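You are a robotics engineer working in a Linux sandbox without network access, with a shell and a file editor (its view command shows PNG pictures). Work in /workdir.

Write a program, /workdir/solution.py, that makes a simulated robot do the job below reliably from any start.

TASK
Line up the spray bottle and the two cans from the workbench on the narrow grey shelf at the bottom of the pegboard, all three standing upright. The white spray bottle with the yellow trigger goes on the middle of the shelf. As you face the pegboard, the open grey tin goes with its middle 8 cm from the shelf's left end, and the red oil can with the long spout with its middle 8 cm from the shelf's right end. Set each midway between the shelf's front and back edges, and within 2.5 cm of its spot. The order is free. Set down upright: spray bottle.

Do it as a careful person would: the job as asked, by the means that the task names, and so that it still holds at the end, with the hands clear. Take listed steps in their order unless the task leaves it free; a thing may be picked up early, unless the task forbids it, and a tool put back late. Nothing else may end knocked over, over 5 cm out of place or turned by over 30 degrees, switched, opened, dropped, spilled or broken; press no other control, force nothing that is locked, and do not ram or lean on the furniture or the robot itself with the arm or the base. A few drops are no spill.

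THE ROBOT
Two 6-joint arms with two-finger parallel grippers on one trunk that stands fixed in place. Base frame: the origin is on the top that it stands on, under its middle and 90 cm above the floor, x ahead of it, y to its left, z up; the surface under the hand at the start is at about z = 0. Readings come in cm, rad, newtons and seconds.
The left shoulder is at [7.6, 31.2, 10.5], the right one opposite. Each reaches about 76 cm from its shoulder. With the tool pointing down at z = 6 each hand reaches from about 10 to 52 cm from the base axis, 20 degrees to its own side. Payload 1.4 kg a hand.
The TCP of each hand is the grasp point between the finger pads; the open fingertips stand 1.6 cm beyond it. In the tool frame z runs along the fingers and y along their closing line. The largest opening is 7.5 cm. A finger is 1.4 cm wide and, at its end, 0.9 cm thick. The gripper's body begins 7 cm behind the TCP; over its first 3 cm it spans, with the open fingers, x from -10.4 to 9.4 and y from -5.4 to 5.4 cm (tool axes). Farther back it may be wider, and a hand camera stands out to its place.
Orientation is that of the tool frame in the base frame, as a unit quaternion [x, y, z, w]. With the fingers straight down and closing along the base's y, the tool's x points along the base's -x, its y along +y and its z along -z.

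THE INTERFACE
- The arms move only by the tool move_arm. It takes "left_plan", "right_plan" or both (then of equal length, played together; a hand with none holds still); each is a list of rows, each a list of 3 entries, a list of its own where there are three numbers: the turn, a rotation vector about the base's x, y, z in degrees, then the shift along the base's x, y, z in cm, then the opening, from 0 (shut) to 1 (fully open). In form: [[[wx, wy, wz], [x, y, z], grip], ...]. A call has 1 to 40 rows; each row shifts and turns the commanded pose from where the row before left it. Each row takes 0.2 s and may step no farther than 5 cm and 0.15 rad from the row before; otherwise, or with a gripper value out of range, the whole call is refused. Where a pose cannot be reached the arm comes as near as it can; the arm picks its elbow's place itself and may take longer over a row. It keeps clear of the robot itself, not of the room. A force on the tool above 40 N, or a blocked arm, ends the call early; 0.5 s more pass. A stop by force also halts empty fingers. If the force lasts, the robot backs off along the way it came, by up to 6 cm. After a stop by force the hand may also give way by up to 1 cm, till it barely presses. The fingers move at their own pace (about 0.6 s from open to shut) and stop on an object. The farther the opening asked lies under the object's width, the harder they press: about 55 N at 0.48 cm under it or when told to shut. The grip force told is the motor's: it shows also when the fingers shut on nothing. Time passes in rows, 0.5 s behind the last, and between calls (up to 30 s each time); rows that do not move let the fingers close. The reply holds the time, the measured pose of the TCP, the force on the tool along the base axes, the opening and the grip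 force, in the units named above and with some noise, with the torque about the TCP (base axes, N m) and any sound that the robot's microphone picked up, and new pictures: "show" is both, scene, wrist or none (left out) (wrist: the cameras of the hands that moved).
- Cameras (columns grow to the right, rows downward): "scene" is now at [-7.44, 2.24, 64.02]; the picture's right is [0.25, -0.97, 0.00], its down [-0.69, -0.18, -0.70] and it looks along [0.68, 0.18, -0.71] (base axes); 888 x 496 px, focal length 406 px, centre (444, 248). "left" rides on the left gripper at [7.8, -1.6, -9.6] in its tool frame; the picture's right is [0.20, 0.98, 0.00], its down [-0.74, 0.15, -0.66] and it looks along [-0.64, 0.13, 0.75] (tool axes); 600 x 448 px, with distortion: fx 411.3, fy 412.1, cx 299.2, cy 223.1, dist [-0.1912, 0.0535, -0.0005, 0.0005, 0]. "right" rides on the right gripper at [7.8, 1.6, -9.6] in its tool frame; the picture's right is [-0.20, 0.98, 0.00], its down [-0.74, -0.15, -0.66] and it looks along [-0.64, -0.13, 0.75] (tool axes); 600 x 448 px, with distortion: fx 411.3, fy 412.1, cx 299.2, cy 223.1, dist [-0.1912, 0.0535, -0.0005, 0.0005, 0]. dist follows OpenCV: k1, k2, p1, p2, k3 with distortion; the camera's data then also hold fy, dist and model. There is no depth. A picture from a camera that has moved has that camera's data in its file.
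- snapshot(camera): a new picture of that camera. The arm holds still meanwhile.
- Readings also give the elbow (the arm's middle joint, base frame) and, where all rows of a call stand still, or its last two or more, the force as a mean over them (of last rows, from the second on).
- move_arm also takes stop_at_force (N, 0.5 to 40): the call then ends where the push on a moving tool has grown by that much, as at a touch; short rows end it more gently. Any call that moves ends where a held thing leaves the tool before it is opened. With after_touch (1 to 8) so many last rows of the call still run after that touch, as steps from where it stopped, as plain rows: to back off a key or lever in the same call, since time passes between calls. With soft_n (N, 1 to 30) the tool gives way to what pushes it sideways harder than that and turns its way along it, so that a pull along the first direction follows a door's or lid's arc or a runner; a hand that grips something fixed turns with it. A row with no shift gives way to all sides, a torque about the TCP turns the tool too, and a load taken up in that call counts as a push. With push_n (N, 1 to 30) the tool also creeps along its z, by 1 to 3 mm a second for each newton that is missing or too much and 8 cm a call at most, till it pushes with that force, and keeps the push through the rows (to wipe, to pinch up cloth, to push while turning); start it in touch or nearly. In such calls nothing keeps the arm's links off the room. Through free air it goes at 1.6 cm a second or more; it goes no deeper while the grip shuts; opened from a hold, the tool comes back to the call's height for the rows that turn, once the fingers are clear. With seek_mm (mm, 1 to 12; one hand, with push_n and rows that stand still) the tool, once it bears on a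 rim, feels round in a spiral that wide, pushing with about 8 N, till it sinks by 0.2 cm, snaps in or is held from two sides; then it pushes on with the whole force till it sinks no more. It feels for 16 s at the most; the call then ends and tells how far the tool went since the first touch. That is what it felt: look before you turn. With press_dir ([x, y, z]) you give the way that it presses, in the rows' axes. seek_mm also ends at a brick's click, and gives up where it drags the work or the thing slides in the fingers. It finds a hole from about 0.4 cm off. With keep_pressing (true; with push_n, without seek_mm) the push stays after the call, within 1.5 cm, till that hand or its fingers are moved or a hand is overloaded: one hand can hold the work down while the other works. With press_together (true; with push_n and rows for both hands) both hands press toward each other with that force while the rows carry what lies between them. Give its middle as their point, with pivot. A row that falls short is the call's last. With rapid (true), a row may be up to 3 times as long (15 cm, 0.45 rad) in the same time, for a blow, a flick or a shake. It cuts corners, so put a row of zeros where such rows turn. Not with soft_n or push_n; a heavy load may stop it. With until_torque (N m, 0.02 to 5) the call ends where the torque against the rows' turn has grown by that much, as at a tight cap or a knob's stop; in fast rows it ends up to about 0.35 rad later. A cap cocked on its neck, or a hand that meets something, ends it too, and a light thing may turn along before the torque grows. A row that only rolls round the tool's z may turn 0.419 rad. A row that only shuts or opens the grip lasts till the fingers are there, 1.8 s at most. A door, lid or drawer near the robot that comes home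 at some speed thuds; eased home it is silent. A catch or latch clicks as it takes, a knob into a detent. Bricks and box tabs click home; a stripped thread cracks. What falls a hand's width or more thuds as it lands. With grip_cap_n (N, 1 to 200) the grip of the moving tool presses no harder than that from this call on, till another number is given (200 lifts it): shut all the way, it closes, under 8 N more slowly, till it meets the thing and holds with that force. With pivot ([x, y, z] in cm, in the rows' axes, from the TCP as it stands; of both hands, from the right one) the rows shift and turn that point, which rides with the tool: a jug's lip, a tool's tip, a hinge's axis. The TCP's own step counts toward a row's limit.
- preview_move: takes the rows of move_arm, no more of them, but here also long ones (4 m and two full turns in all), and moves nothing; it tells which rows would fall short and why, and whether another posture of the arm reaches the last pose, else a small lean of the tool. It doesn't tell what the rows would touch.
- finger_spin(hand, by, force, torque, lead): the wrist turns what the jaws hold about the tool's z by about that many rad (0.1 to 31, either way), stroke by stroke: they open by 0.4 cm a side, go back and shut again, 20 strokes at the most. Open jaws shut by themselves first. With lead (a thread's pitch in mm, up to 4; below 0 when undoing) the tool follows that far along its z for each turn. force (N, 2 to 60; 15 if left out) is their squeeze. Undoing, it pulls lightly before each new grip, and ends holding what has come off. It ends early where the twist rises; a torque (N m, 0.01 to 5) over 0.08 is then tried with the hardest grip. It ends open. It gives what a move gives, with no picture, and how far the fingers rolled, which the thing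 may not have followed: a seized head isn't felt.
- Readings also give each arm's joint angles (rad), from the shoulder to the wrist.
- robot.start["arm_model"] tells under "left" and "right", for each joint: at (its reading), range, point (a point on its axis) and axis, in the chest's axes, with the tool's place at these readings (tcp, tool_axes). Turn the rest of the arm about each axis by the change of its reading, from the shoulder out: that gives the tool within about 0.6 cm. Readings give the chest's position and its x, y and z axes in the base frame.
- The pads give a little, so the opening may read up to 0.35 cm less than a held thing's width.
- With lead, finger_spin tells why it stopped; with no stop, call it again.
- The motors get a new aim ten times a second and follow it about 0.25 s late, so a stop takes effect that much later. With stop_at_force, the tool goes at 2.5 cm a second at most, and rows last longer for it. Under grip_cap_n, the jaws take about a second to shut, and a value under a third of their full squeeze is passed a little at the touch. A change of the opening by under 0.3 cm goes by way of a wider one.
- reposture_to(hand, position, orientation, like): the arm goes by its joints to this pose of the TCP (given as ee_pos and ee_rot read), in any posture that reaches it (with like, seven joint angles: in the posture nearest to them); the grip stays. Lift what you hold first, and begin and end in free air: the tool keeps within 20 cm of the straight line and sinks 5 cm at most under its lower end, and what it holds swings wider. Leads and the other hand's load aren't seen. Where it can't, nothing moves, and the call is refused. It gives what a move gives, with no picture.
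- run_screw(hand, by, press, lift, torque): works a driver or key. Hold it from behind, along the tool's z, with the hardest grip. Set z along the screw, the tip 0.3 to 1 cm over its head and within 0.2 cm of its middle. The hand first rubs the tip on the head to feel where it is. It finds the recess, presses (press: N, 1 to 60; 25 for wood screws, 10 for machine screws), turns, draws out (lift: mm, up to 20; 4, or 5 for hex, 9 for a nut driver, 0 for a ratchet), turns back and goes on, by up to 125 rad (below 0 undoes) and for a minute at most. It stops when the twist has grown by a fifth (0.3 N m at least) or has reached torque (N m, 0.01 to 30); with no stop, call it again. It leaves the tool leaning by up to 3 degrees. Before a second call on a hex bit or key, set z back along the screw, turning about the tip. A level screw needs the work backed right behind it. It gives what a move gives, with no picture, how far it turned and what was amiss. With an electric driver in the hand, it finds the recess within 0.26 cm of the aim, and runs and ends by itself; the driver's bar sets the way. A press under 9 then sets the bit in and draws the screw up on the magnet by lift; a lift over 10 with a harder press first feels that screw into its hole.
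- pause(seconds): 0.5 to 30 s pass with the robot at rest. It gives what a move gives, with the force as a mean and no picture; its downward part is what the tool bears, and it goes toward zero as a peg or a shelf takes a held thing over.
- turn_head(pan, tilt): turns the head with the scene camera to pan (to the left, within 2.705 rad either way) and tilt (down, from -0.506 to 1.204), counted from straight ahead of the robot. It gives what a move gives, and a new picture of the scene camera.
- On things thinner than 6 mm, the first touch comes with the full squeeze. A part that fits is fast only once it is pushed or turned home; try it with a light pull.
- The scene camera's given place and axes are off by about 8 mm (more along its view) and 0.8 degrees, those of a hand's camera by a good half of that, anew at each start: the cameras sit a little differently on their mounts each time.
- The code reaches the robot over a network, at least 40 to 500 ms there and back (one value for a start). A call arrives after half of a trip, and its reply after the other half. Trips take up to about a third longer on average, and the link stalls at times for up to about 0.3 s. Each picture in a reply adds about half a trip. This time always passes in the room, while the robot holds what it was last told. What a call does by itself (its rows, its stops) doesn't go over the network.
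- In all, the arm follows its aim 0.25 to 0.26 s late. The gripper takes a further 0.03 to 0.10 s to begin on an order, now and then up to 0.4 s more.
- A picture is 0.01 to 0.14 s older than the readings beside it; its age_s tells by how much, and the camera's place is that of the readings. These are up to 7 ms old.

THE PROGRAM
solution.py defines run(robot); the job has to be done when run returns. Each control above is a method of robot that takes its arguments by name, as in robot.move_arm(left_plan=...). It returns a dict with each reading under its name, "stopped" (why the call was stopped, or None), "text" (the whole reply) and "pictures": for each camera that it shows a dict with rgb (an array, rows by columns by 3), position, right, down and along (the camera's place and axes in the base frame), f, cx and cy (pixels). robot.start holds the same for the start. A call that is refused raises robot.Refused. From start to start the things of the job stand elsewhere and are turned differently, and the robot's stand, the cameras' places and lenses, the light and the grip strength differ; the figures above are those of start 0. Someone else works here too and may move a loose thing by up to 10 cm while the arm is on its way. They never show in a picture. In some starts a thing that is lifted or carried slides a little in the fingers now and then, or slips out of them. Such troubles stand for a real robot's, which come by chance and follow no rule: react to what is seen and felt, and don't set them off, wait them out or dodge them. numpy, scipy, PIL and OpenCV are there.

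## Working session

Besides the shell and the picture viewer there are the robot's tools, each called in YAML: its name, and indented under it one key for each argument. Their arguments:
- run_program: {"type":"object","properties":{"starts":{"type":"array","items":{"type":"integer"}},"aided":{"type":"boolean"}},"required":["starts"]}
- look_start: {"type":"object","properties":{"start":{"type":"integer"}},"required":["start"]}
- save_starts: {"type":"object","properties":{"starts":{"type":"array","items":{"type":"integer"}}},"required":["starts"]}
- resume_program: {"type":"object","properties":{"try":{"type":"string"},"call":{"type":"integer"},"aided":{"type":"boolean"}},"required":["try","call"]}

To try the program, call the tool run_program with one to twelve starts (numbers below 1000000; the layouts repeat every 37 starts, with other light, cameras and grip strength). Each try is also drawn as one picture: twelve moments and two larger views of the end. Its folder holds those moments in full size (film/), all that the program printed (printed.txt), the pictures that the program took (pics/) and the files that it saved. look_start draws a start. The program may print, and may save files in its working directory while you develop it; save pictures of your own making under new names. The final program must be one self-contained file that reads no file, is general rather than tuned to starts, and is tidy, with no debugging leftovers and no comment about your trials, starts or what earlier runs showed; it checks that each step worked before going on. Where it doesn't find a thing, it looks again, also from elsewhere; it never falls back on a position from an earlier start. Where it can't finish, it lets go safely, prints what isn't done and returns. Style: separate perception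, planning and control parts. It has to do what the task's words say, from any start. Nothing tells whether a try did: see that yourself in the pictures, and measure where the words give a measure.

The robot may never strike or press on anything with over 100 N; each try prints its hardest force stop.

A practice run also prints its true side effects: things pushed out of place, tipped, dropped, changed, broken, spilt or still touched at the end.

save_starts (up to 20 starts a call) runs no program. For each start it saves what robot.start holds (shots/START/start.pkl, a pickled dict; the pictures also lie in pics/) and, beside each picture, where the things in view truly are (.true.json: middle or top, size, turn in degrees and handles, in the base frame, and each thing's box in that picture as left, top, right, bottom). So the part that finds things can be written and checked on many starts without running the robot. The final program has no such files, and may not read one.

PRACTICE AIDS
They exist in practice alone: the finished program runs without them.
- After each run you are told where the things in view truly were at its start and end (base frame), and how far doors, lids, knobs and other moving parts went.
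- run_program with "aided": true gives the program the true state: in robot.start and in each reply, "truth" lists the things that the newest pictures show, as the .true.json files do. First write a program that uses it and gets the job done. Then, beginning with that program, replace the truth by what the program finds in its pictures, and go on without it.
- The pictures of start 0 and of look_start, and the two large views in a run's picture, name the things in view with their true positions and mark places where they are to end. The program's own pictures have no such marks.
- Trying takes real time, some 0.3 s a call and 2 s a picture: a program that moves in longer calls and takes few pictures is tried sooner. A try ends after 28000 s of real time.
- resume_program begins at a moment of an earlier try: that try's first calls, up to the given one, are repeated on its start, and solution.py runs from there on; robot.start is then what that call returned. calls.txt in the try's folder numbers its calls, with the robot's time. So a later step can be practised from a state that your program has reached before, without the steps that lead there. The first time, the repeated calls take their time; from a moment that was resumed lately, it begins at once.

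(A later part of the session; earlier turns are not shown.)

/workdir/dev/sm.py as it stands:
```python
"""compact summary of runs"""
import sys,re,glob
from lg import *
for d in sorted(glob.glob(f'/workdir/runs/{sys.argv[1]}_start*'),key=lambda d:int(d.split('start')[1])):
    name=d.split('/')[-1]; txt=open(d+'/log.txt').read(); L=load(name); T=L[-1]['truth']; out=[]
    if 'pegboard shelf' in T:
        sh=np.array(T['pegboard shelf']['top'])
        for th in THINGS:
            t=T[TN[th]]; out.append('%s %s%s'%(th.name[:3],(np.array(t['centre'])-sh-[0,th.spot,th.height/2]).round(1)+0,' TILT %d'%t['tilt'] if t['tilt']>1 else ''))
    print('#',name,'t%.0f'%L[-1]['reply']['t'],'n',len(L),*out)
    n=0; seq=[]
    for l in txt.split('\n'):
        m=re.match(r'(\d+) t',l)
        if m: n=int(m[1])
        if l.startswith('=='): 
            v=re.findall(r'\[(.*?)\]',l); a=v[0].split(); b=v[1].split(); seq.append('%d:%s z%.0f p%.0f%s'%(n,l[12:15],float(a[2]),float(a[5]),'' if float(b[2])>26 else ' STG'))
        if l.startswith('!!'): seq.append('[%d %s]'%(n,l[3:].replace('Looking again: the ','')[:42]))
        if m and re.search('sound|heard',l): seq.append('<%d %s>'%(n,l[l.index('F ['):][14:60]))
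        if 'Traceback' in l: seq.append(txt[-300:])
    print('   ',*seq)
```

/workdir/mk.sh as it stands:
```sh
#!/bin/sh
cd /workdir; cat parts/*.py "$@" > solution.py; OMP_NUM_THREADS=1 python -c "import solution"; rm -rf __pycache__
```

run_program:
  starts: [1,2,4,8,9,11,15,17,18,19,20,21]
  aided: true

```text
start 1: the program ran to its end; ended at 402 s after 182 calls; force stops 0; side effects: none; picture: runs/015_start1/film.png
truly, at the start (base frame, cm): degreaser spray bottle middle [31.9, 17.1, 11.2], turned 0.0 degrees; pegboard shelf top [47.7, 32.0, 25.8], turned -90.0 degrees; nut tin middle [44.0, 29.2, 3.0], turned 88.0 degrees; oil can middle [49.3, 7.3, 9.4], turned 174.0 degrees; bench scale middle [42.3, -35.0, 0.9], turned -90.0 degrees; clogged sanding disc middle [25.0, -19.5, 0.1], turned -60.0 degrees; bench scale tare button middle [33.7, -40.5, 1.9], slid to -0.0 (shut 0.0, open 0.2); degreaser spray bottle trigger middle [28.8, 17.1, 18.0], turned to -0.0 degrees (shut 0.0, open 20.0); ink pad lid middle [31.6, -53.9, 0.2], turned to 180.0 degrees (shut 0.0, open 180.0); ink pad middle [31.6, -61.0, 0.7], turned 0.0 degrees; blue backing pad middle [42.3, -32.0, 55.0], turned 30.0 degrees
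truly, at the end (base frame, cm): degreaser spray bottle middle [47.1, 31.9, 37.0], turned 0.0 degrees; pegboard shelf top [47.7, 32.0, 25.8], turned -90.0 degrees; nut tin middle [48.1, 47.9, 28.8], turned 93.0 degrees; oil can middle [48.0, 16.1, 35.2], turned -148.0 degrees; bench scale middle [42.3, -35.0, 0.9], turned -90.0 degrees; clogged sanding disc middle [25.0, -19.5, 0.1], turned -60.0 degrees; bench scale tare button middle [33.7, -40.5, 1.9], slid to -0.0 (shut 0.0, open 0.2); degreaser spray bottle trigger middle [44.0, 31.8, 43.8], turned to -0.0 degrees (shut 0.0, open 20.0); masking tape middle [50.2, 63.8, 61.8], turned 79.0 degrees
truly, parts that move: bench scale tare button slides from 0 (shut) to 2 (open) mm: -0 at the start, -0 to -0 on the way, -0 at the end; degreaser spray bottle trigger turns from 0 (shut) to 20 (open) degrees: -0 at the start, -0 to -0 on the way, -0 at the end; ink pad lid turns from 0 (shut) to 180 (open) degrees: 180 at the start, 180 to 180 on the way, 180 at the end
Looking again: a move ended early (stopped in row 1 (left hand): the held thing left the tool; the commanded pose is now the measured one).
Looking again: the spray bottle is not in the fingers.
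Looking again: the spray bottle is not where it was thought to be.

start 2: the program ran to its end; ended at 288 s after 145 calls; force stops 0; side effects: none; picture: runs/015_start2/film.png
truly, at the start (base frame, cm): degreaser spray bottle middle [30.2, 19.8, 11.2], turned 0.0 degrees; pegboard shelf top [52.7, 27.0, 25.8], turned -90.0 degrees; nut tin middle [41.2, 31.4, 3.0], turned -81.0 degrees; oil can middle [48.0, 11.7, 9.4], turned -105.0 degrees; degreaser spray bottle trigger middle [27.1, 19.8, 18.0], turned to -0.0 degrees (shut 0.0, open 20.0); clogged sanding disc middle [30.0, -24.5, 0.1], turned -60.0 degrees; bench scale middle [47.3, -40.0, 0.9], turned -90.0 degrees; bench scale tare button middle [38.7, -45.5, 1.9], slid to -0.0 (shut 0.0, open 0.2); socket switch middle [58.4, -45.5, 18.7], turned to -7.0 degrees (shut -7.0, open 7.0); ink pad lid middle [36.6, -58.9, 0.2], turned to 180.0 degrees (shut 0.0, open 180.0); rubber stamp middle [26.8, -63.0, 3.9], turned -90.0 degrees; ink pad middle [36.6, -66.0, 0.7], turned 0.0 degrees; blue backing pad middle [47.3, -37.0, 55.0], turned 30.0 degrees
truly, at the end (base frame, cm): degreaser spray bottle middle [51.9, 26.8, 37.0], turned -1.0 degrees; pegboard shelf top [52.7, 27.0, 25.8], turned -90.0 degrees; nut tin middle [52.9, 42.7, 28.8], turned -80.0 degrees; oil can middle [52.9, 11.0, 35.2], turned -61.0 degrees; clogged sanding disc middle [30.0, -24.5, 0.1], turned -60.0 degrees; bench scale middle [47.3, -40.0, 0.9], turned -90.0 degrees; bench scale tare button middle [38.7, -45.5, 1.9], slid to -0.0 (shut 0.0, open 0.2); socket switch middle [58.4, -45.5, 18.7], turned to -7.0 degrees (shut -7.0, open 7.0); degreaser spray bottle trigger middle [48.9, 26.8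, 43.8], turned to -0.0 degrees (shut 0.0, open 20.0)
truly, parts that move: degreaser spray bottle trigger turns from 0 (shut) to 20 (open) degrees: -0 at the start, -0 to -0 on the way, -0 at the end; bench scale tare button slides from 0 (shut) to 2 (open) mm: -0 at the start, -0 to -0 on the way, -0 at the end; socket switch turns from -7 (shut) to 7 (open) degrees: -7 at the start, -7 to -7 on the way, -7 at the end; ink pad lid turns from 0 (shut) to 180 (open) degrees: 180 at the start, 180 to 180 on the way, 180 at the end

start 4: the program ran to its end; ended at 443 s after 193 calls; force stops 0; side effects: none; picture: runs/015_start4/film.png
truly, at the start (base frame, cm): degreaser spray bottle middle [40.2, 18.2, 11.2], turned 0.0 degrees; pegboard shelf top [52.7, 27.0, 25.8], turned -90.0 degrees; nut tin middle [38.1, 29.1, 3.0], turned 172.0 degrees; oil can middle [46.2, 7.3, 9.4], turned -74.0 degrees; degreaser spray bottle trigger middle [37.1, 18.2, 18.0], turned to -0.0 degrees (shut 0.0, open 20.0); clogged sanding disc middle [30.0, -24.5, 0.1], turned -60.0 degrees; bench scale middle [47.3, -40.0, 0.9], turned -90.0 degrees; bench scale tare button middle [38.7, -45.5, 1.9], slid to -0.0 (shut 0.0, open 0.2); socket switch middle [58.4, -45.5, 18.7], turned to -7.0 degrees (shut -7.0, open 7.0)
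truly, at the end (base frame, cm): degreaser spray bottle middle [52.1, 26.9, 37.0], turned -1.0 degrees; pegboard shelf top [52.7, 27.0, 25.8], turned -90.0 degrees; nut tin middle [53.1, 42.9, 28.8], turned -123.0 degrees; oil can middle [52.6, 10.9, 35.2], turned -59.0 degrees; clogged sanding disc middle [30.0, -24.5, 0.1], turned -60.0 degrees; bench scale middle [47.3, -40.0, 0.9], turned -90.0 degrees; bench scale tare button middle [38.7, -45.5, 1.9], slid to -0.0 (shut 0.0, open 0.2); socket switch middle [58.4, -45.5, 18.7], turned to -7.0 degrees (shut -7.0, open 7.0); degreaser spray bottle trigger middle [49.1, 27.0, 43.8], turned to -0.0 degrees (shut 0.0, open 20.0); masking tape middle [55.2, 58.8, 61.8], turned 79.0 degrees
truly, parts that move: degreaser spray bottle trigger turns from 0 (shut) to 20 (open) degrees: -0 at the start, -0 to -0 on the way, -0 at the end; bench scale tare button slides from 0 (shut) to 2 (open) mm: -0 at the start, -0 to -0 on the way, -0 at the end; socket switch turns from -7 (shut) to 7 (open) degrees: -7 at the start, -7 to -7 on the way, -7 at the end
Looking again: the grey tin has slid in the fingers.

start 8: the program ran to its end; ended at 320 s after 151 calls; force stops 0; side effects: none; picture: runs/015_start8/film.png
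truly, at the start (base frame, cm): degreaser spray bottle middle [36.2, 15.5, 11.2], turned 0.0 degrees; pegboard shelf top [47.7, 22.0, 25.8], turned -90.0 degrees; nut tin middle [35.5, 28.6, 3.0], turned 3.0 degrees; oil can middle [25.6, -6.8, 9.4], turned 171.0 degrees; clogged sanding disc middle [25.0, -29.5, 0.1], turned -60.0 degrees; bench scale middle [42.3, -45.0, 0.9], turned -90.0 degrees; bench scale tare button middle [33.7, -50.5, 1.9], slid to -0.0 (shut 0.0, open 0.2); degreaser spray bottle trigger middle [33.1, 15.5, 18.0], turned to -0.0 degrees (shut 0.0, open 20.0); ink pad lid middle [31.6, -63.9, 0.2], turned to 180.0 degrees (shut 0.0, open 180.0); blue backing pad middle [42.3, -42.0, 55.0], turned 30.0 degrees
truly, at the end (base frame, cm): degreaser spray bottle middle [47.4, 21.9, 37.0], turned -16.0 degrees; pegboard shelf top [47.7, 22.0, 25.8], turned -90.0 degrees; nut tin middle [48.0, 38.0, 28.8], turned 15.0 degrees; oil can middle [48.0, 6.2, 35.2], turned -102.0 degrees; clogged sanding disc middle [25.0, -29.5, 0.1], turned -60.0 degrees; bench scale middle [42.3, -45.0, 0.9], turned -90.0 degrees; bench scale tare button middle [33.7, -50.5, 1.9], slid to -0.0 (shut 0.0, open 0.2); degreaser spray bottle trigger middle [44.5, 22.8, 43.8], turned to -0.0 degrees (shut 0.0, open 20.0); ink pad lid middle [31.6, -63.9, 0.2], turned to 180.0 degrees (shut 0.0, open 180.0); masking tape middle [50.2, 53.8, 61.8], turned 79.0 degrees
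truly, parts that move: bench scale tare button slides from 0 (shut) to 2 (open) mm: -0 at the start, -0 to -0 on the way, -0 at the end; degreaser spray bottle trigger turns from 0 (shut) to 20 (open) degrees: -0 at the start, -0 to -0 on the way, -0 at the end; ink pad lid turns from 0 (shut) to 180 (open) degrees: 180 at the start, 180 to 180 on the way, 180 at the end; socket switch turns from -7 (shut) to 7 (open) degrees: -7 at the start, -7 to -7 on the way, -7 at the end; second socket switch turns from -7 (shut) to 7 (open) degrees: 7 at the start, 7 to 7 on the way, 7 at the end

start 9: the program ran to its end; ended at 153 s after 67 calls; force stops 0; side effects: none; picture: runs/015_start9/film.png
truly, at the start (base frame, cm): degreaser spray bottle middle [36.2, 17.2, 11.2], turned 0.0 degrees; pegboard shelf top [47.7, 22.0, 25.8], turned -90.0 degrees; nut tin middle [28.8, 30.0, 3.0], turned 172.0 degrees; oil can middle [49.3, 1.4, 9.4], turned -102.0 degrees; clogged sanding disc middle [25.0, -29.5, 0.1], turned -60.0 degrees; bench scale middle [42.3, -45.0, 0.9], turned -90.0 degrees; bench scale tare button middle [33.7, -50.5, 1.9], slid to -0.0 (shut 0.0, open 0.2); degreaser spray bottle trigger middle [33.1, 17.2, 18.0], turned to -0.0 degrees (shut 0.0, open 20.0)
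truly, at the end (base frame, cm): degreaser spray bottle middle [36.2, 17.2, 11.2], turned 0.0 degrees; pegboard shelf top [47.7, 22.0, 25.8], turned -90.0 degrees; nut tin middle [28.8, 30.0, 3.0], turned 172.0 degrees; oil can middle [49.3, 1.4, 9.4], turned -102.0 degrees; clogged sanding disc middle [25.0, -29.5, 0.1], turned -60.0 degrees; bench scale middle [42.3, -45.0, 0.9], turned -90.0 degrees; bench scale tare button middle [33.7, -50.5, 1.9], slid to -0.0 (shut 0.0, open 0.2); degreaser spray bottle trigger middle [33.1, 17.2, 18.0], turned to -0.0 degrees (shut 0.0, open 20.0); masking tape middle [50.2, 53.8, 61.8], turned 79.0 degrees
truly, parts that move: bench scale tare button slides from 0 (shut) to 2 (open) mm: -0 at the start, -0 to -0 on the way, -0 at the end; degreaser spray bottle trigger turns from 0 (shut) to 20 (open) degrees: -0 at the start, -0 to -0 on the way, -0 at the end
Looking again: the hand camera does not show the grey tin.
Looking again: the hand camera does not show the grey tin.
Looking again: the hand camera does not show the grey tin.
Looking again: the hand camera does not show the grey tin.
Looking again: the hand camera does not show the grey tin.
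Not done: the grey tin does not stand on its spot.
Not done: the spray bottle does not stand on its spot.
Not done: the oil can does not stand on its spot.

start 11: the program ran to its end; ended at 386 s after 206 calls; force stops 0; side effects: none; picture: runs/015_start11/film.png
truly, at the start (base frame, cm): degreaser spray bottle middle [37.3, 19.1, 11.2], turned 0.0 degrees; nut tin middle [45.4, 35.8, 3.0], turned -173.0 degrees; oil can middle [49.8, 8.8, 9.4], turned -87.0 degrees; degreaser spray bottle trigger middle [34.2, 19.1, 18.0], turned to -0.0 degrees (shut 0.0, open 20.0); bench scale tare button middle [38.7, -35.5, 1.9], slid to -0.0 (shut 0.0, open 0.2); bench scale middle [47.3, -30.0, 0.9], turned -90.0 degrees; clogged sanding disc middle [30.0, -14.5, 0.1], turned -60.0 degrees; ink pad lid middle [36.6, -48.9, 0.2], turned to 180.0 degrees (shut 0.0, open 180.0); ink pad middle [36.6, -56.0, 0.7], turned 0.0 degrees; measuring jug middle [47.8, -69.0, 7.3], turned -120.0 degrees; blue backing pad middle [47.3, -27.0, 55.0], turned 30.0 degrees; yellow backing pad middle [47.3, -45.0, 55.0], turned 30.0 degrees
truly, at the end (base frame, cm): degreaser spray bottle middle [52.2, 36.9, 37.0], turned 0.0 degrees; pegboard shelf top [52.7, 37.0, 25.8], turned -90.0 degrees; nut tin middle [52.5, 52.7, 28.8], turned -131.0 degrees; oil can middle [53.1, 21.0, 35.2], turned -77.0 degrees; bench scale tare button middle [38.7, -35.5, 1.9], slid to -0.0 (shut 0.0, open 0.2); bench scale middle [47.3, -30.0, 0.9], turned -90.0 degrees; clogged sanding disc middle [30.0, -14.5, 0.1], turned -60.0 degrees; ink pad lid middle [36.6, -48.9, 0.2], turned to 180.0 degrees (shut 0.0, open 180.0); ink pad middle [36.6, -56.0, 0.7], turned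 0.0 degrees; degreaser spray bottle trigger middle [49.1, 36.9, 43.8], turned to -0.0 degrees (shut 0.0, open 20.0); measuring jug middle [47.8, -69.0, 7.3], turned -120.0 degrees; blue backing pad middle [47.3, -27.0, 55.0], turned 30.0 degrees
truly, parts that move: degreaser spray bottle trigger turns from 0 (shut) to 20 (open) degrees: -0 at the start, -0 to -0 on the way, -0 at the end; bench scale tare button slides from 0 (shut) to 2 (open) mm: -0 at the start, -0 to -0 on the way, -0 at the end; ink pad lid turns from 0 (shut) to 180 (open) degrees: 180 at the start, 180 to 180 on the way, 180 at the end; socket switch turns from -7 (shut) to 7 (open) degrees: -7 at the start, -7 to -7 on the way, -7 at the end; second socket switch turns from -7 (shut) to 7 (open) degrees: 7 at the start, 7 to 7 on the way, 7 at the end
Looking again: a move ended early (stopped in row 9 (left hand): the held thing left the tool; the commanded pose is now the measured one).
Looking again: the grey tin is not in the fingers.
Looking again: the grey tin is not where it was thought to be.
Looking again: a move ended early (stopped in row 2 (left hand): the held thing left the tool; the commanded pose is now the measured one).
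Looking again: the spray bottle is not in the fingers.

start 15: the program ran to its end; ended at 296 s after 158 calls; force stops 0; side effects: none; picture: runs/015_start15/film.png
truly, at the start (base frame, cm): degreaser spray bottle middle [31.6, 34.8, 11.2], turned -1.0 degrees; nut tin middle [49.2, 38.8, 3.0], turned -8.0 degrees; oil can middle [29.0, 16.7, 9.4], turned 4.0 degrees; degreaser spray bottle trigger middle [28.6, 34.9, 18.0], turned to -0.0 degrees (shut 0.0, open 20.0); bench scale tare button middle [38.7, -35.5, 1.9], slid to -0.0 (shut 0.0, open 0.2); bench scale middle [47.3, -30.0, 0.9], turned -90.0 degrees; clogged sanding disc middle [30.0, -14.5, 0.1], turned -60.0 degrees; ink pad lid middle [36.6, -48.9, 0.2], turned to 180.0 degrees (shut 0.0, open 180.0); ink pad middle [36.6, -56.0, 0.7], turned 0.0 degrees; measuring jug middle [47.8, -69.0, 7.3], turned -120.0 degrees
truly, at the end (base frame, cm): degreaser spray bottle middle [33.2, 34.6, 11.2], turned -2.0 degrees; pegboard shelf top [52.7, 37.0, 25.8], turned -90.0 degrees; nut tin middle [52.6, 52.9, 28.8], turned 41.0 degrees; oil can middle [52.8, 21.1, 35.2], turned 90.0 degrees; bench scale tare button middle [38.7, -35.5, 1.9], slid to -0.0 (shut 0.0, open 0.2); bench scale middle [47.3, -30.0, 0.9], turned -90.0 degrees; degreaser spray bottle trigger middle [30.1, 34.7, 18.0], turned to -0.0 degrees (shut 0.0, open 20.0); clogged sanding disc middle [30.0, -14.5, 0.1], turned -60.0 degrees; ink pad lid middle [36.6, -48.9, 0.2], turned to 180.0 degrees (shut 0.0, open 180.0); ink pad middle [36.6, -56.0, 0.7], turned 0.0 degrees; measuring jug middle [47.8, -69.0, 7.3], turned -120.0 degrees; blue backing pad middle [47.3, -27.0, 55.0], turned 30.0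 degrees
truly, parts that move: degreaser spray bottle trigger turns from 0 (shut) to 20 (open) degrees: -0 at the start, -0 to -0 on the way, -0 at the end; bench scale tare button slides from 0 (shut) to 2 (open) mm: -0 at the start, -0 to -0 on the way, -0 at the end; ink pad lid turns from 0 (shut) to 180 (open) degrees: 180 at the start, 180 to 180 on the way, 180 at the end; socket switch turns from -7 (shut) to 7 (open) degrees: -7 at the start, -7 to -7 on the way, -7 at the end; second socket switch turns from -7 (shut) to 7 (open) degrees: 7 at the start, 7 to 7 on the way, 7 at the end
Looking again: the grey tin has slid in the fingers.
Looking again: a move ended early (stopped in row 3 (left hand): the held thing left the tool; the commanded pose is now the measured one).
Looking again: the spray bottle is not in the fingers.
Looking again: a move ended early (stopped in row 10 (left hand): the held thing left the tool; the commanded pose is now the measured one).
Looking again: the spray bottle is not in the fingers.
Looking again: the spray bottle is not where it was thought to be.
Not done: the spray bottle does not stand on its spot.

start 17: the program ran to its end; ended at 279 s after 141 calls; force stops 0; side effects: none; picture: runs/015_start17/film.png
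truly, at the start (base frame, cm): degreaser spray bottle middle [36.3, 14.9, 11.2], turned 0.0 degrees; pegboard shelf top [47.7, 27.0, 25.8], turned -90.0 degrees; nut tin middle [32.1, 30.4, 3.0], turned 7.0 degrees; oil can middle [36.7, -8.8, 9.4], turned -92.0 degrees; clogged sanding disc middle [25.0, -24.5, 0.1], turned -60.0 degrees; bench scale middle [42.3, -40.0, 0.9], turned -90.0 degrees; degreaser spray bottle trigger middle [33.2, 14.9, 18.0], turned to -0.0 degrees (shut 0.0, open 20.0); ink pad lid middle [31.6, -58.9, 0.2], turned to 180.0 degrees (shut 0.0, open 180.0); blue backing pad middle [42.3, -37.0, 55.0], turned 30.0 degrees
truly, at the end (base frame, cm): degreaser spray bottle middle [47.0, 27.0, 37.0], turned 0.0 degrees; pegboard shelf top [47.7, 27.0, 25.8], turned -90.0 degrees; nut tin middle [47.9, 42.9, 28.8], turned 41.0 degrees; oil can middle [48.1, 11.0, 35.2], turned -61.0 degrees; clogged sanding disc middle [25.0, -24.5, 0.1], turned -60.0 degrees; bench scale middle [42.3, -40.0, 0.9], turned -90.0 degrees; degreaser spray bottle trigger middle [43.9, 27.0, 43.8], turned to -0.0 degrees (shut 0.0, open 20.0); masking tape middle [50.2, 58.8, 61.8], turned 79.0 degrees
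truly, parts that move: degreaser spray bottle trigger turns from 0 (shut) to 20 (open) degrees: -0 at the start, -0 to -0 on the way, -0 at the end; ink pad lid turns from 0 (shut) to 180 (open) degrees: 180 at the start, 180 to 180 on the way, 180 at the end; socket switch turns from -7 (shut) to 7 (open) degrees: -7 at the start, -7 to -7 on the way, -7 at the end; second socket switch turns from -7 (shut) to 7 (open) degrees: 7 at the start, 7 to 7 on the way, 7 at the end

start 18: the program ran to its end; ended at 304 s after 148 calls; force stops 0; side effects: none; picture: runs/015_start18/film.png
truly, at the start (base frame, cm): degreaser spray bottle middle [45.1, 19.0, 11.2], turned 0.0 degrees; pegboard shelf top [52.7, 27.0, 25.8], turned -90.0 degrees; nut tin middle [35.8, 32.9, 3.0], turned -4.0 degrees; oil can middle [46.9, 3.7, 9.4], turned -14.0 degrees; degreaser spray bottle trigger middle [42.0, 19.0, 18.0], turned to -0.0 degrees (shut 0.0, open 20.0); clogged sanding disc middle [30.0, -24.5, 0.1], turned -60.0 degrees; bench scale middle [47.3, -40.0, 0.9], turned -90.0 degrees; bench scale tare button middle [38.7, -45.5, 1.9], slid to -0.0 (shut 0.0, open 0.2); socket switch middle [58.4, -45.5, 18.7], turned to -7.0 degrees (shut -7.0, open 7.0); ink pad lid middle [36.6, -58.9, 0.2], turned to 180.0 degrees (shut 0.0, open 180.0); rubber stamp middle [26.8, -63.0, 3.9], turned -90.0 degrees; ink pad middle [36.6, -66.0, 0.7], turned 0.0 degrees; blue backing pad middle [47.3, -37.0, 55.0], turned 30.0 degrees
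truly, at the end (base frame, cm): degreaser spray bottle middle [52.3, 27.0, 37.0], turned 0.0 degrees; pegboard shelf top [52.7, 27.0, 25.8], turned -90.0 degrees; nut tin middle [52.8, 42.9, 28.8], turned 4.0 degrees; oil can middle [53.1, 11.2, 35.2], turned 46.0 degrees; clogged sanding disc middle [30.0, -24.5, 0.1], turned -60.0 degrees; bench scale middle [47.3, -40.0, 0.9], turned -90.0 degrees; bench scale tare button middle [38.7, -45.5, 1.9], slid to -0.0 (shut 0.0, open 0.2); socket switch middle [58.4, -45.5, 18.7], turned to -7.0 degrees (shut -7.0, open 7.0); ink pad lid middle [36.6, -58.9, 0.2], turned to 180.0 degrees (shut 0.0, open 180.0); degreaser spray bottle trigger middle [49.2, 26.9, 43.8], turned to -0.0 degrees (shut 0.0, open 20.0); rubber stamp middle [26.8, -63.0, 3.9], turned -90.0 degrees; ink pad middle [36.6, -66.0, 0.7], turned 0.0 degrees; blue backing pad middle [47.3, -37.0, 55.0], turned 30.0 degrees
truly, parts that move: degreaser spray bottle trigger turns from 0 (shut) to 20 (open) degrees: -0 at the start, -0 to -0 on the way, -0 at the end; bench scale tare button slides from 0 (shut) to 2 (open) mm: -0 at the start, -0 to -0 on the way, -0 at the end; socket switch turns from -7 (shut) to 7 (open) degrees: -7 at the start, -7 to -7 on the way, -7 at the end; ink pad lid turns from 0 (shut) to 180 (open) degrees: 180 at the start, 180 to 180 on the way, 180 at the end; second socket switch turns from -7 (shut) to 7 (open) degrees: 7 at the start, 7 to 7 on the way, 7 at the end

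start 19: the program ran to its end; ended at 337 s after 179 calls; force stops 0; side effects: none; picture: runs/015_start19/film.png
truly, at the start (base frame, cm): degreaser spray bottle middle [31.6, 20.1, 11.2], turned 0.0 degrees; pegboard shelf top [52.7, 22.0, 25.8], turned -90.0 degrees; nut tin middle [47.0, 26.9, 3.0], turned 98.0 degrees; oil can middle [46.4, 2.5, 9.4], turned 167.0 degrees; degreaser spray bottle trigger middle [28.5, 20.1, 18.0], turned to -0.0 degrees (shut 0.0, open 20.0); clogged sanding disc middle [30.0, -29.5, 0.1], turned -60.0 degrees; bench scale middle [47.3, -45.0, 0.9], turned -90.0 degrees
truly, at the end (base frame, cm): degreaser spray bottle middle [52.5, 21.9, 37.0], turned 0.0 degrees; pegboard shelf top [52.7, 22.0, 25.8], turned -90.0 degrees; nut tin middle [53.0, 38.0, 28.8], turned 119.0 degrees; oil can middle [53.0, 6.0, 35.2], turned -163.0 degrees; clogged sanding disc middle [30.0, -29.5, 0.1], turned -60.0 degrees; bench scale middle [47.3, -45.0, 0.9], turned -90.0 degrees; degreaser spray bottle trigger middle [49.4, 21.9, 43.8], turned to -0.0 degrees (shut 0.0, open 20.0)
truly, parts that move: degreaser spray bottle trigger turns from 0 (shut) to 20 (open) degrees: -0 at the start, -0 to -0 on the way, -0 at the end; ink pad lid turns from 0 (shut) to 180 (open) degrees: 180 at the start, 180 to 180 on the way, 180 at the end

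start 20: the program ran to its end; ended at 325 s after 180 calls; force stops 0; side effects: none; picture: runs/015_start20/film.png
truly, at the start (base frame, cm): degreaser spray bottle middle [39.8, 14.1, 11.2], turned 0.0 degrees; pegboard shelf top [52.7, 27.0, 25.8], turned -90.0 degrees; nut tin middle [50.6, 26.1, 3.0], turned -85.0 degrees; oil can middle [45.4, -1.0, 9.4], turned -179.0 degrees; clogged sanding disc middle [30.0, -24.5, 0.1], turned -60.0 degrees; bench scale middle [47.3, -40.0, 0.9], turned -90.0 degrees; degreaser spray bottle trigger middle [36.7, 14.1, 18.0], turned to -0.0 degrees (shut 0.0, open 20.0); bench scale tare button middle [38.7, -45.5, 1.9], slid to -0.0 (shut 0.0, open 0.2); socket switch middle [58.4, -45.5, 18.7], turned to -7.0 degrees (shut -7.0, open 7.0)
truly, at the end (base frame, cm): degreaser spray bottle middle [52.2, 27.0, 37.0], turned 0.0 degrees; pegboard shelf top [52.7, 27.0, 25.8], turned -90.0 degrees; nut tin middle [52.9, 43.1, 28.8], turned -60.0 degrees; oil can middle [53.2, 10.9, 35.2], turned -158.0 degrees; clogged sanding disc middle [30.0, -24.5, 0.1], turned -60.0 degrees; bench scale middle [47.3, -40.0, 0.9], turned -90.0 degrees; bench scale tare button middle [38.7, -45.5, 1.9], slid to -0.0 (shut 0.0, open 0.2); socket switch middle [58.4, -45.5, 18.7], turned to -7.0 degrees (shut -7.0, open 7.0); degreaser spray bottle trigger middle [49.2, 27.1, 43.8], turned to -0.0 degrees (shut 0.0, open 20.0); masking tape middle [55.2, 58.8, 61.8], turned 79.0 degrees
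truly, parts that move: degreaser spray bottle trigger turns from 0 (shut) to 20 (open) degrees: -0 at the start, -0 to -0 on the way, -0 at the end; bench scale tare button slides from 0 (shut) to 2 (open) mm: -0 at the start, -0 to -0 on the way, -0 at the end; socket switch turns from -7 (shut) to 7 (open) degrees: -7 at the start, -7 to -7 on the way, -7 at the end
Looking again: a move ended early (stopped in row 1 (left hand): the held thing left the tool; the commanded pose is now the measured one).
Looking again: the grey tin is not in the fingers.
Looking again: the grey tin is not where it was thought to be.

start 21: the program ran to its end; ended at 179 s after 87 calls; force stops 0; side effects: none; picture: runs/015_start21/film.png
truly, at the start (base frame, cm): degreaser spray bottle middle [45.8, 30.3, 11.2], turned 0.0 degrees; pegboard shelf top [52.7, 37.0, 25.8], turned -90.0 degrees; nut tin middle [32.5, 36.0, 3.0], turned 90.0 degrees; oil can middle [41.4, 18.4, 9.4], turned 88.0 degrees; bench scale tare button middle [38.7, -35.5, 1.9], slid to -0.0 (shut 0.0, open 0.2); bench scale middle [47.3, -30.0, 0.9], turned -90.0 degrees; socket switch middle [58.4, -35.5, 18.7], turned to -7.0 degrees (shut -7.0, open 7.0); clogged sanding disc middle [30.0, -14.5, 0.1], turned -60.0 degrees; ink pad lid middle [36.6, -48.9, 0.2], turned to 180.0 degrees (shut 0.0, open 180.0); degreaser spray bottle trigger middle [42.7, 30.3, 18.0], turned to -0.0 degrees (shut 0.0, open 20.0); blue backing pad middle [47.3, -27.0, 55.0], turned 30.0 degrees
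truly, at the end (base frame, cm): degreaser spray bottle middle [45.8, 30.3, 11.2], turned 0.0 degrees; pegboard shelf top [52.7, 37.0, 25.8], turned -90.0 degrees; nut tin middle [32.5, 36.0, 3.0], turned 90.0 degrees; oil can middle [41.4, 18.4, 9.4], turned 88.0 degrees; bench scale tare button middle [38.7, -35.5, 1.9], slid to -0.0 (shut 0.0, open 0.2); bench scale middle [47.3, -30.0, 0.9], turned -90.0 degrees; socket switch middle [58.4, -35.5, 18.7], turned to -7.0 degrees (shut -7.0, open 7.0); clogged sanding disc middle [30.0, -14.5, 0.1], turned -60.0 degrees; ink pad lid middle [36.6, -48.9, 0.2], turned to 180.0 degrees (shut 0.0, open 180.0); degreaser spray bottle trigger middle [42.7, 30.3, 18.0], turned to -0.0 degrees (shut 0.0, open 20.0); blue backing pad middle [47.3, -27.0, 55.0], turned 30.0 degrees
truly, parts that move: bench scale tare button slides from 0 (shut) to 2 (open) mm: -0 at the start, -0 to -0 on the way, -0 at the end; socket switch turns from -7 (shut) to 7 (open) degrees: -7 at the start, -7 to -7 on the way, -7 at the end; ink pad lid turns from 0 (shut) to 180 (open) degrees: 180 at the start, 180 to 180 on the way, 180 at the end; degreaser spray bottle trigger turns from 0 (shut) to 20 (open) degrees: -0 at the start, -0 to -0 on the way, -0 at the end
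Looking again: the hand camera does not show the oil can.
Looking again: the hand camera does not show the oil can.
Looking again: the hand camera does not show the oil can.
Looking again: the hand camera does not show the oil can.
Looking again: the hand camera does not show the oil can.
Not done: the grey tin does not stand on its spot.
Not done: the spray bottle does not stand on its spot.
Not done: the oil can does not stand on its spot.
```

```bash
cd /workdir/dev; PYTHONPATH=. python /tmp/e.py; cd ..; ./mk.sh dev/spy.py; grep -c "spot_under" solution.py; cd dev; OMP_NUM_THREADS=1 python sm.py 015; head -40 ../runs/015_start9/log.txt | cut -c1-170; cat lg.py
```

```text
3
# 015_start1 t402 n 183 gre [ 0.4 -0.1  0. ] spr [-0.6 -0.1  0.1] oil [0.3 0.1 0.1]
    7:gre z5 p33 57:spr z21 p10 [80 Looking again: a move ended early (stopped] [81 spray bottle is not in the fingers.] [83 spray bottle is not where it was thought t] 87:oil z10 p10 137:spr z21 p10
# 015_start2 t287 n 146 gre [ 0.2 -0.3  0. ] spr [-0.8 -0.2  0.1] oil [0.2 0.  0.1]
    7:gre z5 p33 49:spr z21 p-0 98:oil z10 p10
# 015_start4 t443 n 194 gre [ 0.4 -0.1  0. ] spr [-0.6 -0.1  0.1] oil [-0.1 -0.1  0.1]
    7:gre z5 p33 [26 grey tin has slid in the fingers.] 50:gre z5 p36 94:oil z10 p10 148:spr z21 p-0
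# 015_start8 t320 n 152 gre [0.3 0.  0. ] spr [-0.3 -0.1  0.1] oil [0.3 0.2 0.1]
    5:gre z5 p36 46:oil z10 p10 102:spr z21 p-0
# 015_start9 t153 n 68 gre [-18.9  -8.  -25.8] spr [-11.5  -4.8 -25.7] oil [  1.6  -4.6 -25.8]
    7:gre z5 p36 [14 hand camera does not show the grey tin.] 19:gre z5 p36 [26 hand camera does not show the grey tin.] 31:gre z5 p36 [38 hand camera does not show the grey tin.] 43:gre z5 p36 [50 hand camera does not show the grey tin.] 55:gre z5 p36 [62 hand camera does not show the grey tin.] [67 Not done: the grey tin does not stand on i] [67 Not done: the spray bottle does not stand ] [67 Not done: the oil can does not stand on it]
# 015_start11 t386 n 207 gre [-0.2 -0.3  0. ] spr [-0.5 -0.1  0.1] oil [0.4 0.  0.1]
    7:oil z10 p15 56:gre z5 p27 [77 Looking again: a move ended early (stopped] [78 grey tin is not in the fingers.] [81 grey tin is not where it was thought to be] 83:gre z5 p30 131:spr z21 p-0 [152 Looking again: a move ended early (stopped] [153 spray bottle is not in the fingers.] 162:spr z21 p-0
# 015_start15 t296 n 159 gre [-0.1 -0.1  0. ] spr [-19.5  -2.4 -25.7] oil [0.1 0.1 0.1]
    9:oil z10 p15 57:gre z5 p27 [82 grey tin has slid in the fingers.] 112:spr z21 p-0 [128 Looking again: a move ended early (stopped] [129 spray bottle is not in the fingers.] 134:spr z21 p-0 [150 Looking again: a move ended early (stopped] [151 spray bottle is not in the fingers.] [154 spray bottle is not where it was thought t] [158 Not done: the spray bottle does not stand ]
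# 015_start17 t279 n 142 gre [ 0.2 -0.1  0. ] spr [-0.7  0.   0.1] oil [0.4 0.  0.1]
    5:gre z5 p36 44:oil z10 p10 95:spr z21 p-0
# 015_start18 t304 n 149 gre [ 0.1 -0.1  0. ] spr [-0.4  0.   0.1] oil [0.4 0.2 0.1]
    7:gre z5 p33 49:oil z10 p10 101:spr z21 p-0
# 015_start19 t336 n 180 gre [0.3 0.  0. ] spr [-0.2 -0.1  0.1] oil [0.3 0.  0.1]
    19:oil z10 p10 84:spr z21 p-0 131:gre z5 p33
# 015_start20 t325 n 181 gre [0.2 0.1 0. ] spr [-0.5  0.   0.1] oil [ 0.5 -0.1  0.1]
    7:gre z5 p30 [28 Looking again: a move ended early (stopped] [29 grey tin is not in the fingers.] [32 grey tin is not where it was thought to be] 36:gre z5 p33 84:oil z12 p10 134:spr z21 p-0
# 015_start21 t179 n 88 gre [-20.2 -17.  -25.8] spr [ -6.9  -6.7 -25.7] oil [-11.3  -2.6 -25.8]
    7:oil z10 p15 [16 hand camera does not show the oil can.] 23:oil z10 p15 [32 hand camera does not show the oil can.] 39:oil z10 p15 [48 hand camera does not show the oil can.] 55:oil z10 p15 [64 hand camera does not show the oil can.] 71:oil z10 p15 [80 hand camera does not show the oil can.] [87 Not done: the grey tin does not stand on i] [87 Not done: the spray bottle does not stand ] [87 Not done: the oil can does not stand on it]
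1 t1 find_board/<genexpr>/turn_head rows 0  [23.9 46.1 13.1  0.2 -0.1 89.7] w 7.49 lead [0. 0. 0. 0. 0. 0.] F [-0.  1. -0.] 
2 t6 advance/survey/rise rows 18  [24.  46.2 28.1  4.1 19.1 66.5] w 7.49 lead [0. 0. 0. 0. 0. 0.] F [ 0.  0. -2.] 
3 t8 advance/survey/travel rows 6  [23.6 47.6 29.5  9.4  9.7 51. ] w 7.49 lead [0. 0. 0. 0. 0. 0.] F [ 0. -2. -2.] 
4 t9 advance/survey/travel/watch/look rows 1 scene [23.6 47.7 29.6  9.4  9.9 51. ] w 7.49 lead [0. 0. 0. 0. 0. 0.] F [-1. -2. -3.] 
5 t11 advance/survey/travel rows 6  [24.3 48.6 33.  14.9  0.6 42.3] w 7.49 lead [0. 0. 0. 0. 0. 0.] F [ 0. -1. -3.] 
6 t12 advance/survey rows 1 wrist [24.3 48.6 33.  14.9  0.6 42.3] w 7.49 lead [0. 0. 0. 0. 0. 0.] F [ 0. -0. -2.] 
      calibrate_mount q0.95 0.2s
7 t14 advance/survey/look rows 1 both [24.3 48.6 33.  14.9  0.6 42.3] w 7.49 lead [0. 0. 0. 0. 0. 0.] F [ 0.  0. -2.] 
      hand_gauge holes 74 doubt [0.1 0.1 0.1 0.1 0.2 0.2] 0.1s
      search gre q0.78 s1.00 err [ 0.04 -0.21  0.02] tilt 0.0/0 yaw -172 true [28.8, 30.0, 3.0] 0.7s
      search spr q0.80 s1.00 err [ 0.26 -0.08 -0.06] tilt 0.0/0 yaw 1 true [36.2, 17.2, 11.2] 1.8s
      search oil q0.81 s1.00 err [ 0.25 -0.01 -0.05] tilt 0.0/0 yaw 15 true [49.3, 1.4, 9.4] 2.6s
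== transfer grey tin cost 21 [ 30.9  34.1   4.8 -30.    0.   36. ] -> [46.8 43.2 30.6 15.5  0.  36. ]
8 t19 advance/pick rows 2  [23.3 49.7 32.7 19.  -4.5 42.7] w 4.23 lead [0. 0. 0. 0. 0. 0.] F [-0. -0.  1.] 
9 t22 advance/pick/travel rows 8  [24.7 49.1 23.9 -3.3 -2.8 39. ] w 4.23 lead [0. 0. 0. 0. 0. 0.] F [0. 1. 2.] 
10 t23 advance/pick/travel/watch/look rows 1 both [24.7 49.1 23.9 -3.3 -2.8 39. ] w 4.23 lead [0. 0. 0. 0. 0. 0.] F [1. 0. 2.] 
      hand_gauge holes 99 doubt [0.1 0.1 0.1 0.1 0.1 0.1] 0.1s
11 t26 advance/pick/travel rows 8  [ 26.9  42.   16.4 -15.2  -1.8  36.3] w 4.23 lead [0. 0. 0. 0. 0. 0.] F [0. 2. 2.] 
12 t27 advance/pick/travel/watch/look rows 1 both [ 26.9  42.   16.4 -15.2  -1.8  36.3] w 4.23 lead [0. 0. 0. 0. 0. 0.] F [0. 3. 1.] 
      hand_gauge holes 60 doubt [0.1 0.1 0.1 0.1 0.1 0.1] 0.1s
13 t30 advance/pick/travel rows 8  [ 26.7  36.5   8.5 -30.2  -0.1  35.6] w 4.23 lead [0. 0. 0. 0. 0. 0.] F [0. 3. 1.] 
14 t31 advance/pick/watch/look rows 1 both [ 26.7  36.5   8.5 -30.2  -0.1  35.6] w 4.23 lead [0. 0. 0. 0. 0. 0.] F [-0.  3.  0.] 
      hand_gauge holes 42 doubt [0.1 0.1 0.1 0.1 0.1 0.1] 0.1s
      sight gre q0.00 s0.71 err [ 0.09 -0.38 -0.  ] tilt 0.0/0 yaw -172 true [28.8, 30.0, 3.0] 0.1s
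!! Looking again: the hand camera does not show the grey tin.
15 t37 advance/survey/rise rows 19  [ 26.7  36.5  28.  -29.8   3.9  32.5] w 4.23 lead [0. 0. 0. 0. 0. 0.] F [-0.  0.  1.] 
16 t39 advance/survey/travel rows 7  [25.5 42.4 30.5 -7.7  1.7 37.2] w 4.23 lead [0. 0. 0. 0. 0. 0.] F [-0. -1. -3.] 
17 t40 advance/survey/travel/watch/look rows 1 both [25.6 42.4 30.5 -7.8  1.7 37.2] w 4.23 lead [0. 0. 0. 0. 0. 0.] F [-0. -2. -3.] 
      hand_gauge holes 185 doubt [0.1 0.1 0.1 0.1 0.1 0.1] 0.1s
18 t43 advance/survey/travel rows 8  [24.4 48.3 32.9 14.8 -0.2 42.1] w 4.23 lead [0. 0. 0. 0. 0. 0.] F [-1.  0. -1.] 
19 t44 advance/survey/look rows 1 both [24.4 48.3 33.  14.8 -0.2 42.1] w 4.23 lead [0. 0. 0. 0. 0. 0.] F [-1.  0. -1.] 
      hand_gauge holes 97 doubt [0.1 0.1 0.1 0.1 0.1 0.2] 0.1s
== transfer grey tin cost 21 [ 30.9  34.1   4.8 -30.    0.   36. ] -> [46.8 43.2 30.6 15.5  0.  36. ]
20 t46 advance/pick rows 2  [24.4 48.4 33.  14.9 -0.6 42. ] w 4.23 lead [0. 0. 0. 0. 0. 0.] F [-1.  0. -1.] 
21 t49 advance/pick/travel rows 8  [27.1 43.4 25.9 -1.3 -0.6 36.9] w 4.23 lead [0. 0. 0. 0. 0. 0.] F [-0.  2.  3.] 
22 t50 advance/pick/travel/watch/look rows 1 both [27.1 43.5 25.9 -1.2 -0.6 36.8] w 4.23 lead [0. 0. 0. 0. 0. 0.] F [ 0. -0.  0.] 
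      hand_gauge holes 120 doubt [0.1 0.1 0.1 0.1 0.1 0.1] 0.1s
23 t53 advance/pick/travel rows 8  [ 27.3  41.6  16.5 -16.7  -0.6  36.2] w 4.23 lead [0. 0. 0. 0. 0. 0.] F [1. 2. 2.] 
24 t54 advance/pick/travel/watch/look rows 1 both [ 27.3  41.5  16.5 -16.6  -0.5  36.1] w 4.23 lead [0. 0. 0. 0. 0. 0.] F [0. 1. 1.] 
      hand_gauge holes 60 doubt [0.1 0.1 0.1 0.1 0.1 0.1] 0.1s
from w import *
from mont_ import mont
np.set_printoptions(suppress=True,precision=2,linewidth=200)
D=np.array([1,1,1,57.3,57.3,57.3]); BY={t.name:t for t in THINGS}; TN={x:n for n,x in NAMES.items()}
def load(name):
    L=pickle.load(open(f'/workdir/runs/{name}/log.pkl','rb')); F={c:sorted(glob.glob(f'/workdir/runs/{name}/pics/*_{c}.png')) for c in ('left','right','scene')}
    for e in L:
        for c,p in e['reply']['pictures'].items(): p['file']=F[c].pop(0) if F[c] else None
    return L
def reading(name,e):
    r=dict(e['reply']); r['pictures']={c:dict(p,rgb=cv2.imread(p['file'])[...,::-1]) for c,p in r['pictures'].items()}
    return r
def world_at(L,e):
    w=World(L[0]['reply']); w.board=e['board']; w.mount=e['mount']; w.arm.error=e['error'].copy(); w.arm_covariance=e['cov'].copy(); w.poses={BY[n]:P for n,P in e['poses'].items()}
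    return w
def show(v,gamma=0.7): return np.ascontiguousarray((255*(v.rgb/255)**gamma).astype(np.uint8)[...,::-1])
def dots(im,px,c=(0,255,0),r=1):
    for q in px:
        if np.abs(q).max()<5000: cv2.circle(im,tuple(q.round().astype(int).tolist()),r,c,-1)
def co(P):
    c=tool_coords(P); c[3:]=np.degrees(c[3:]); return c.round(1)
```

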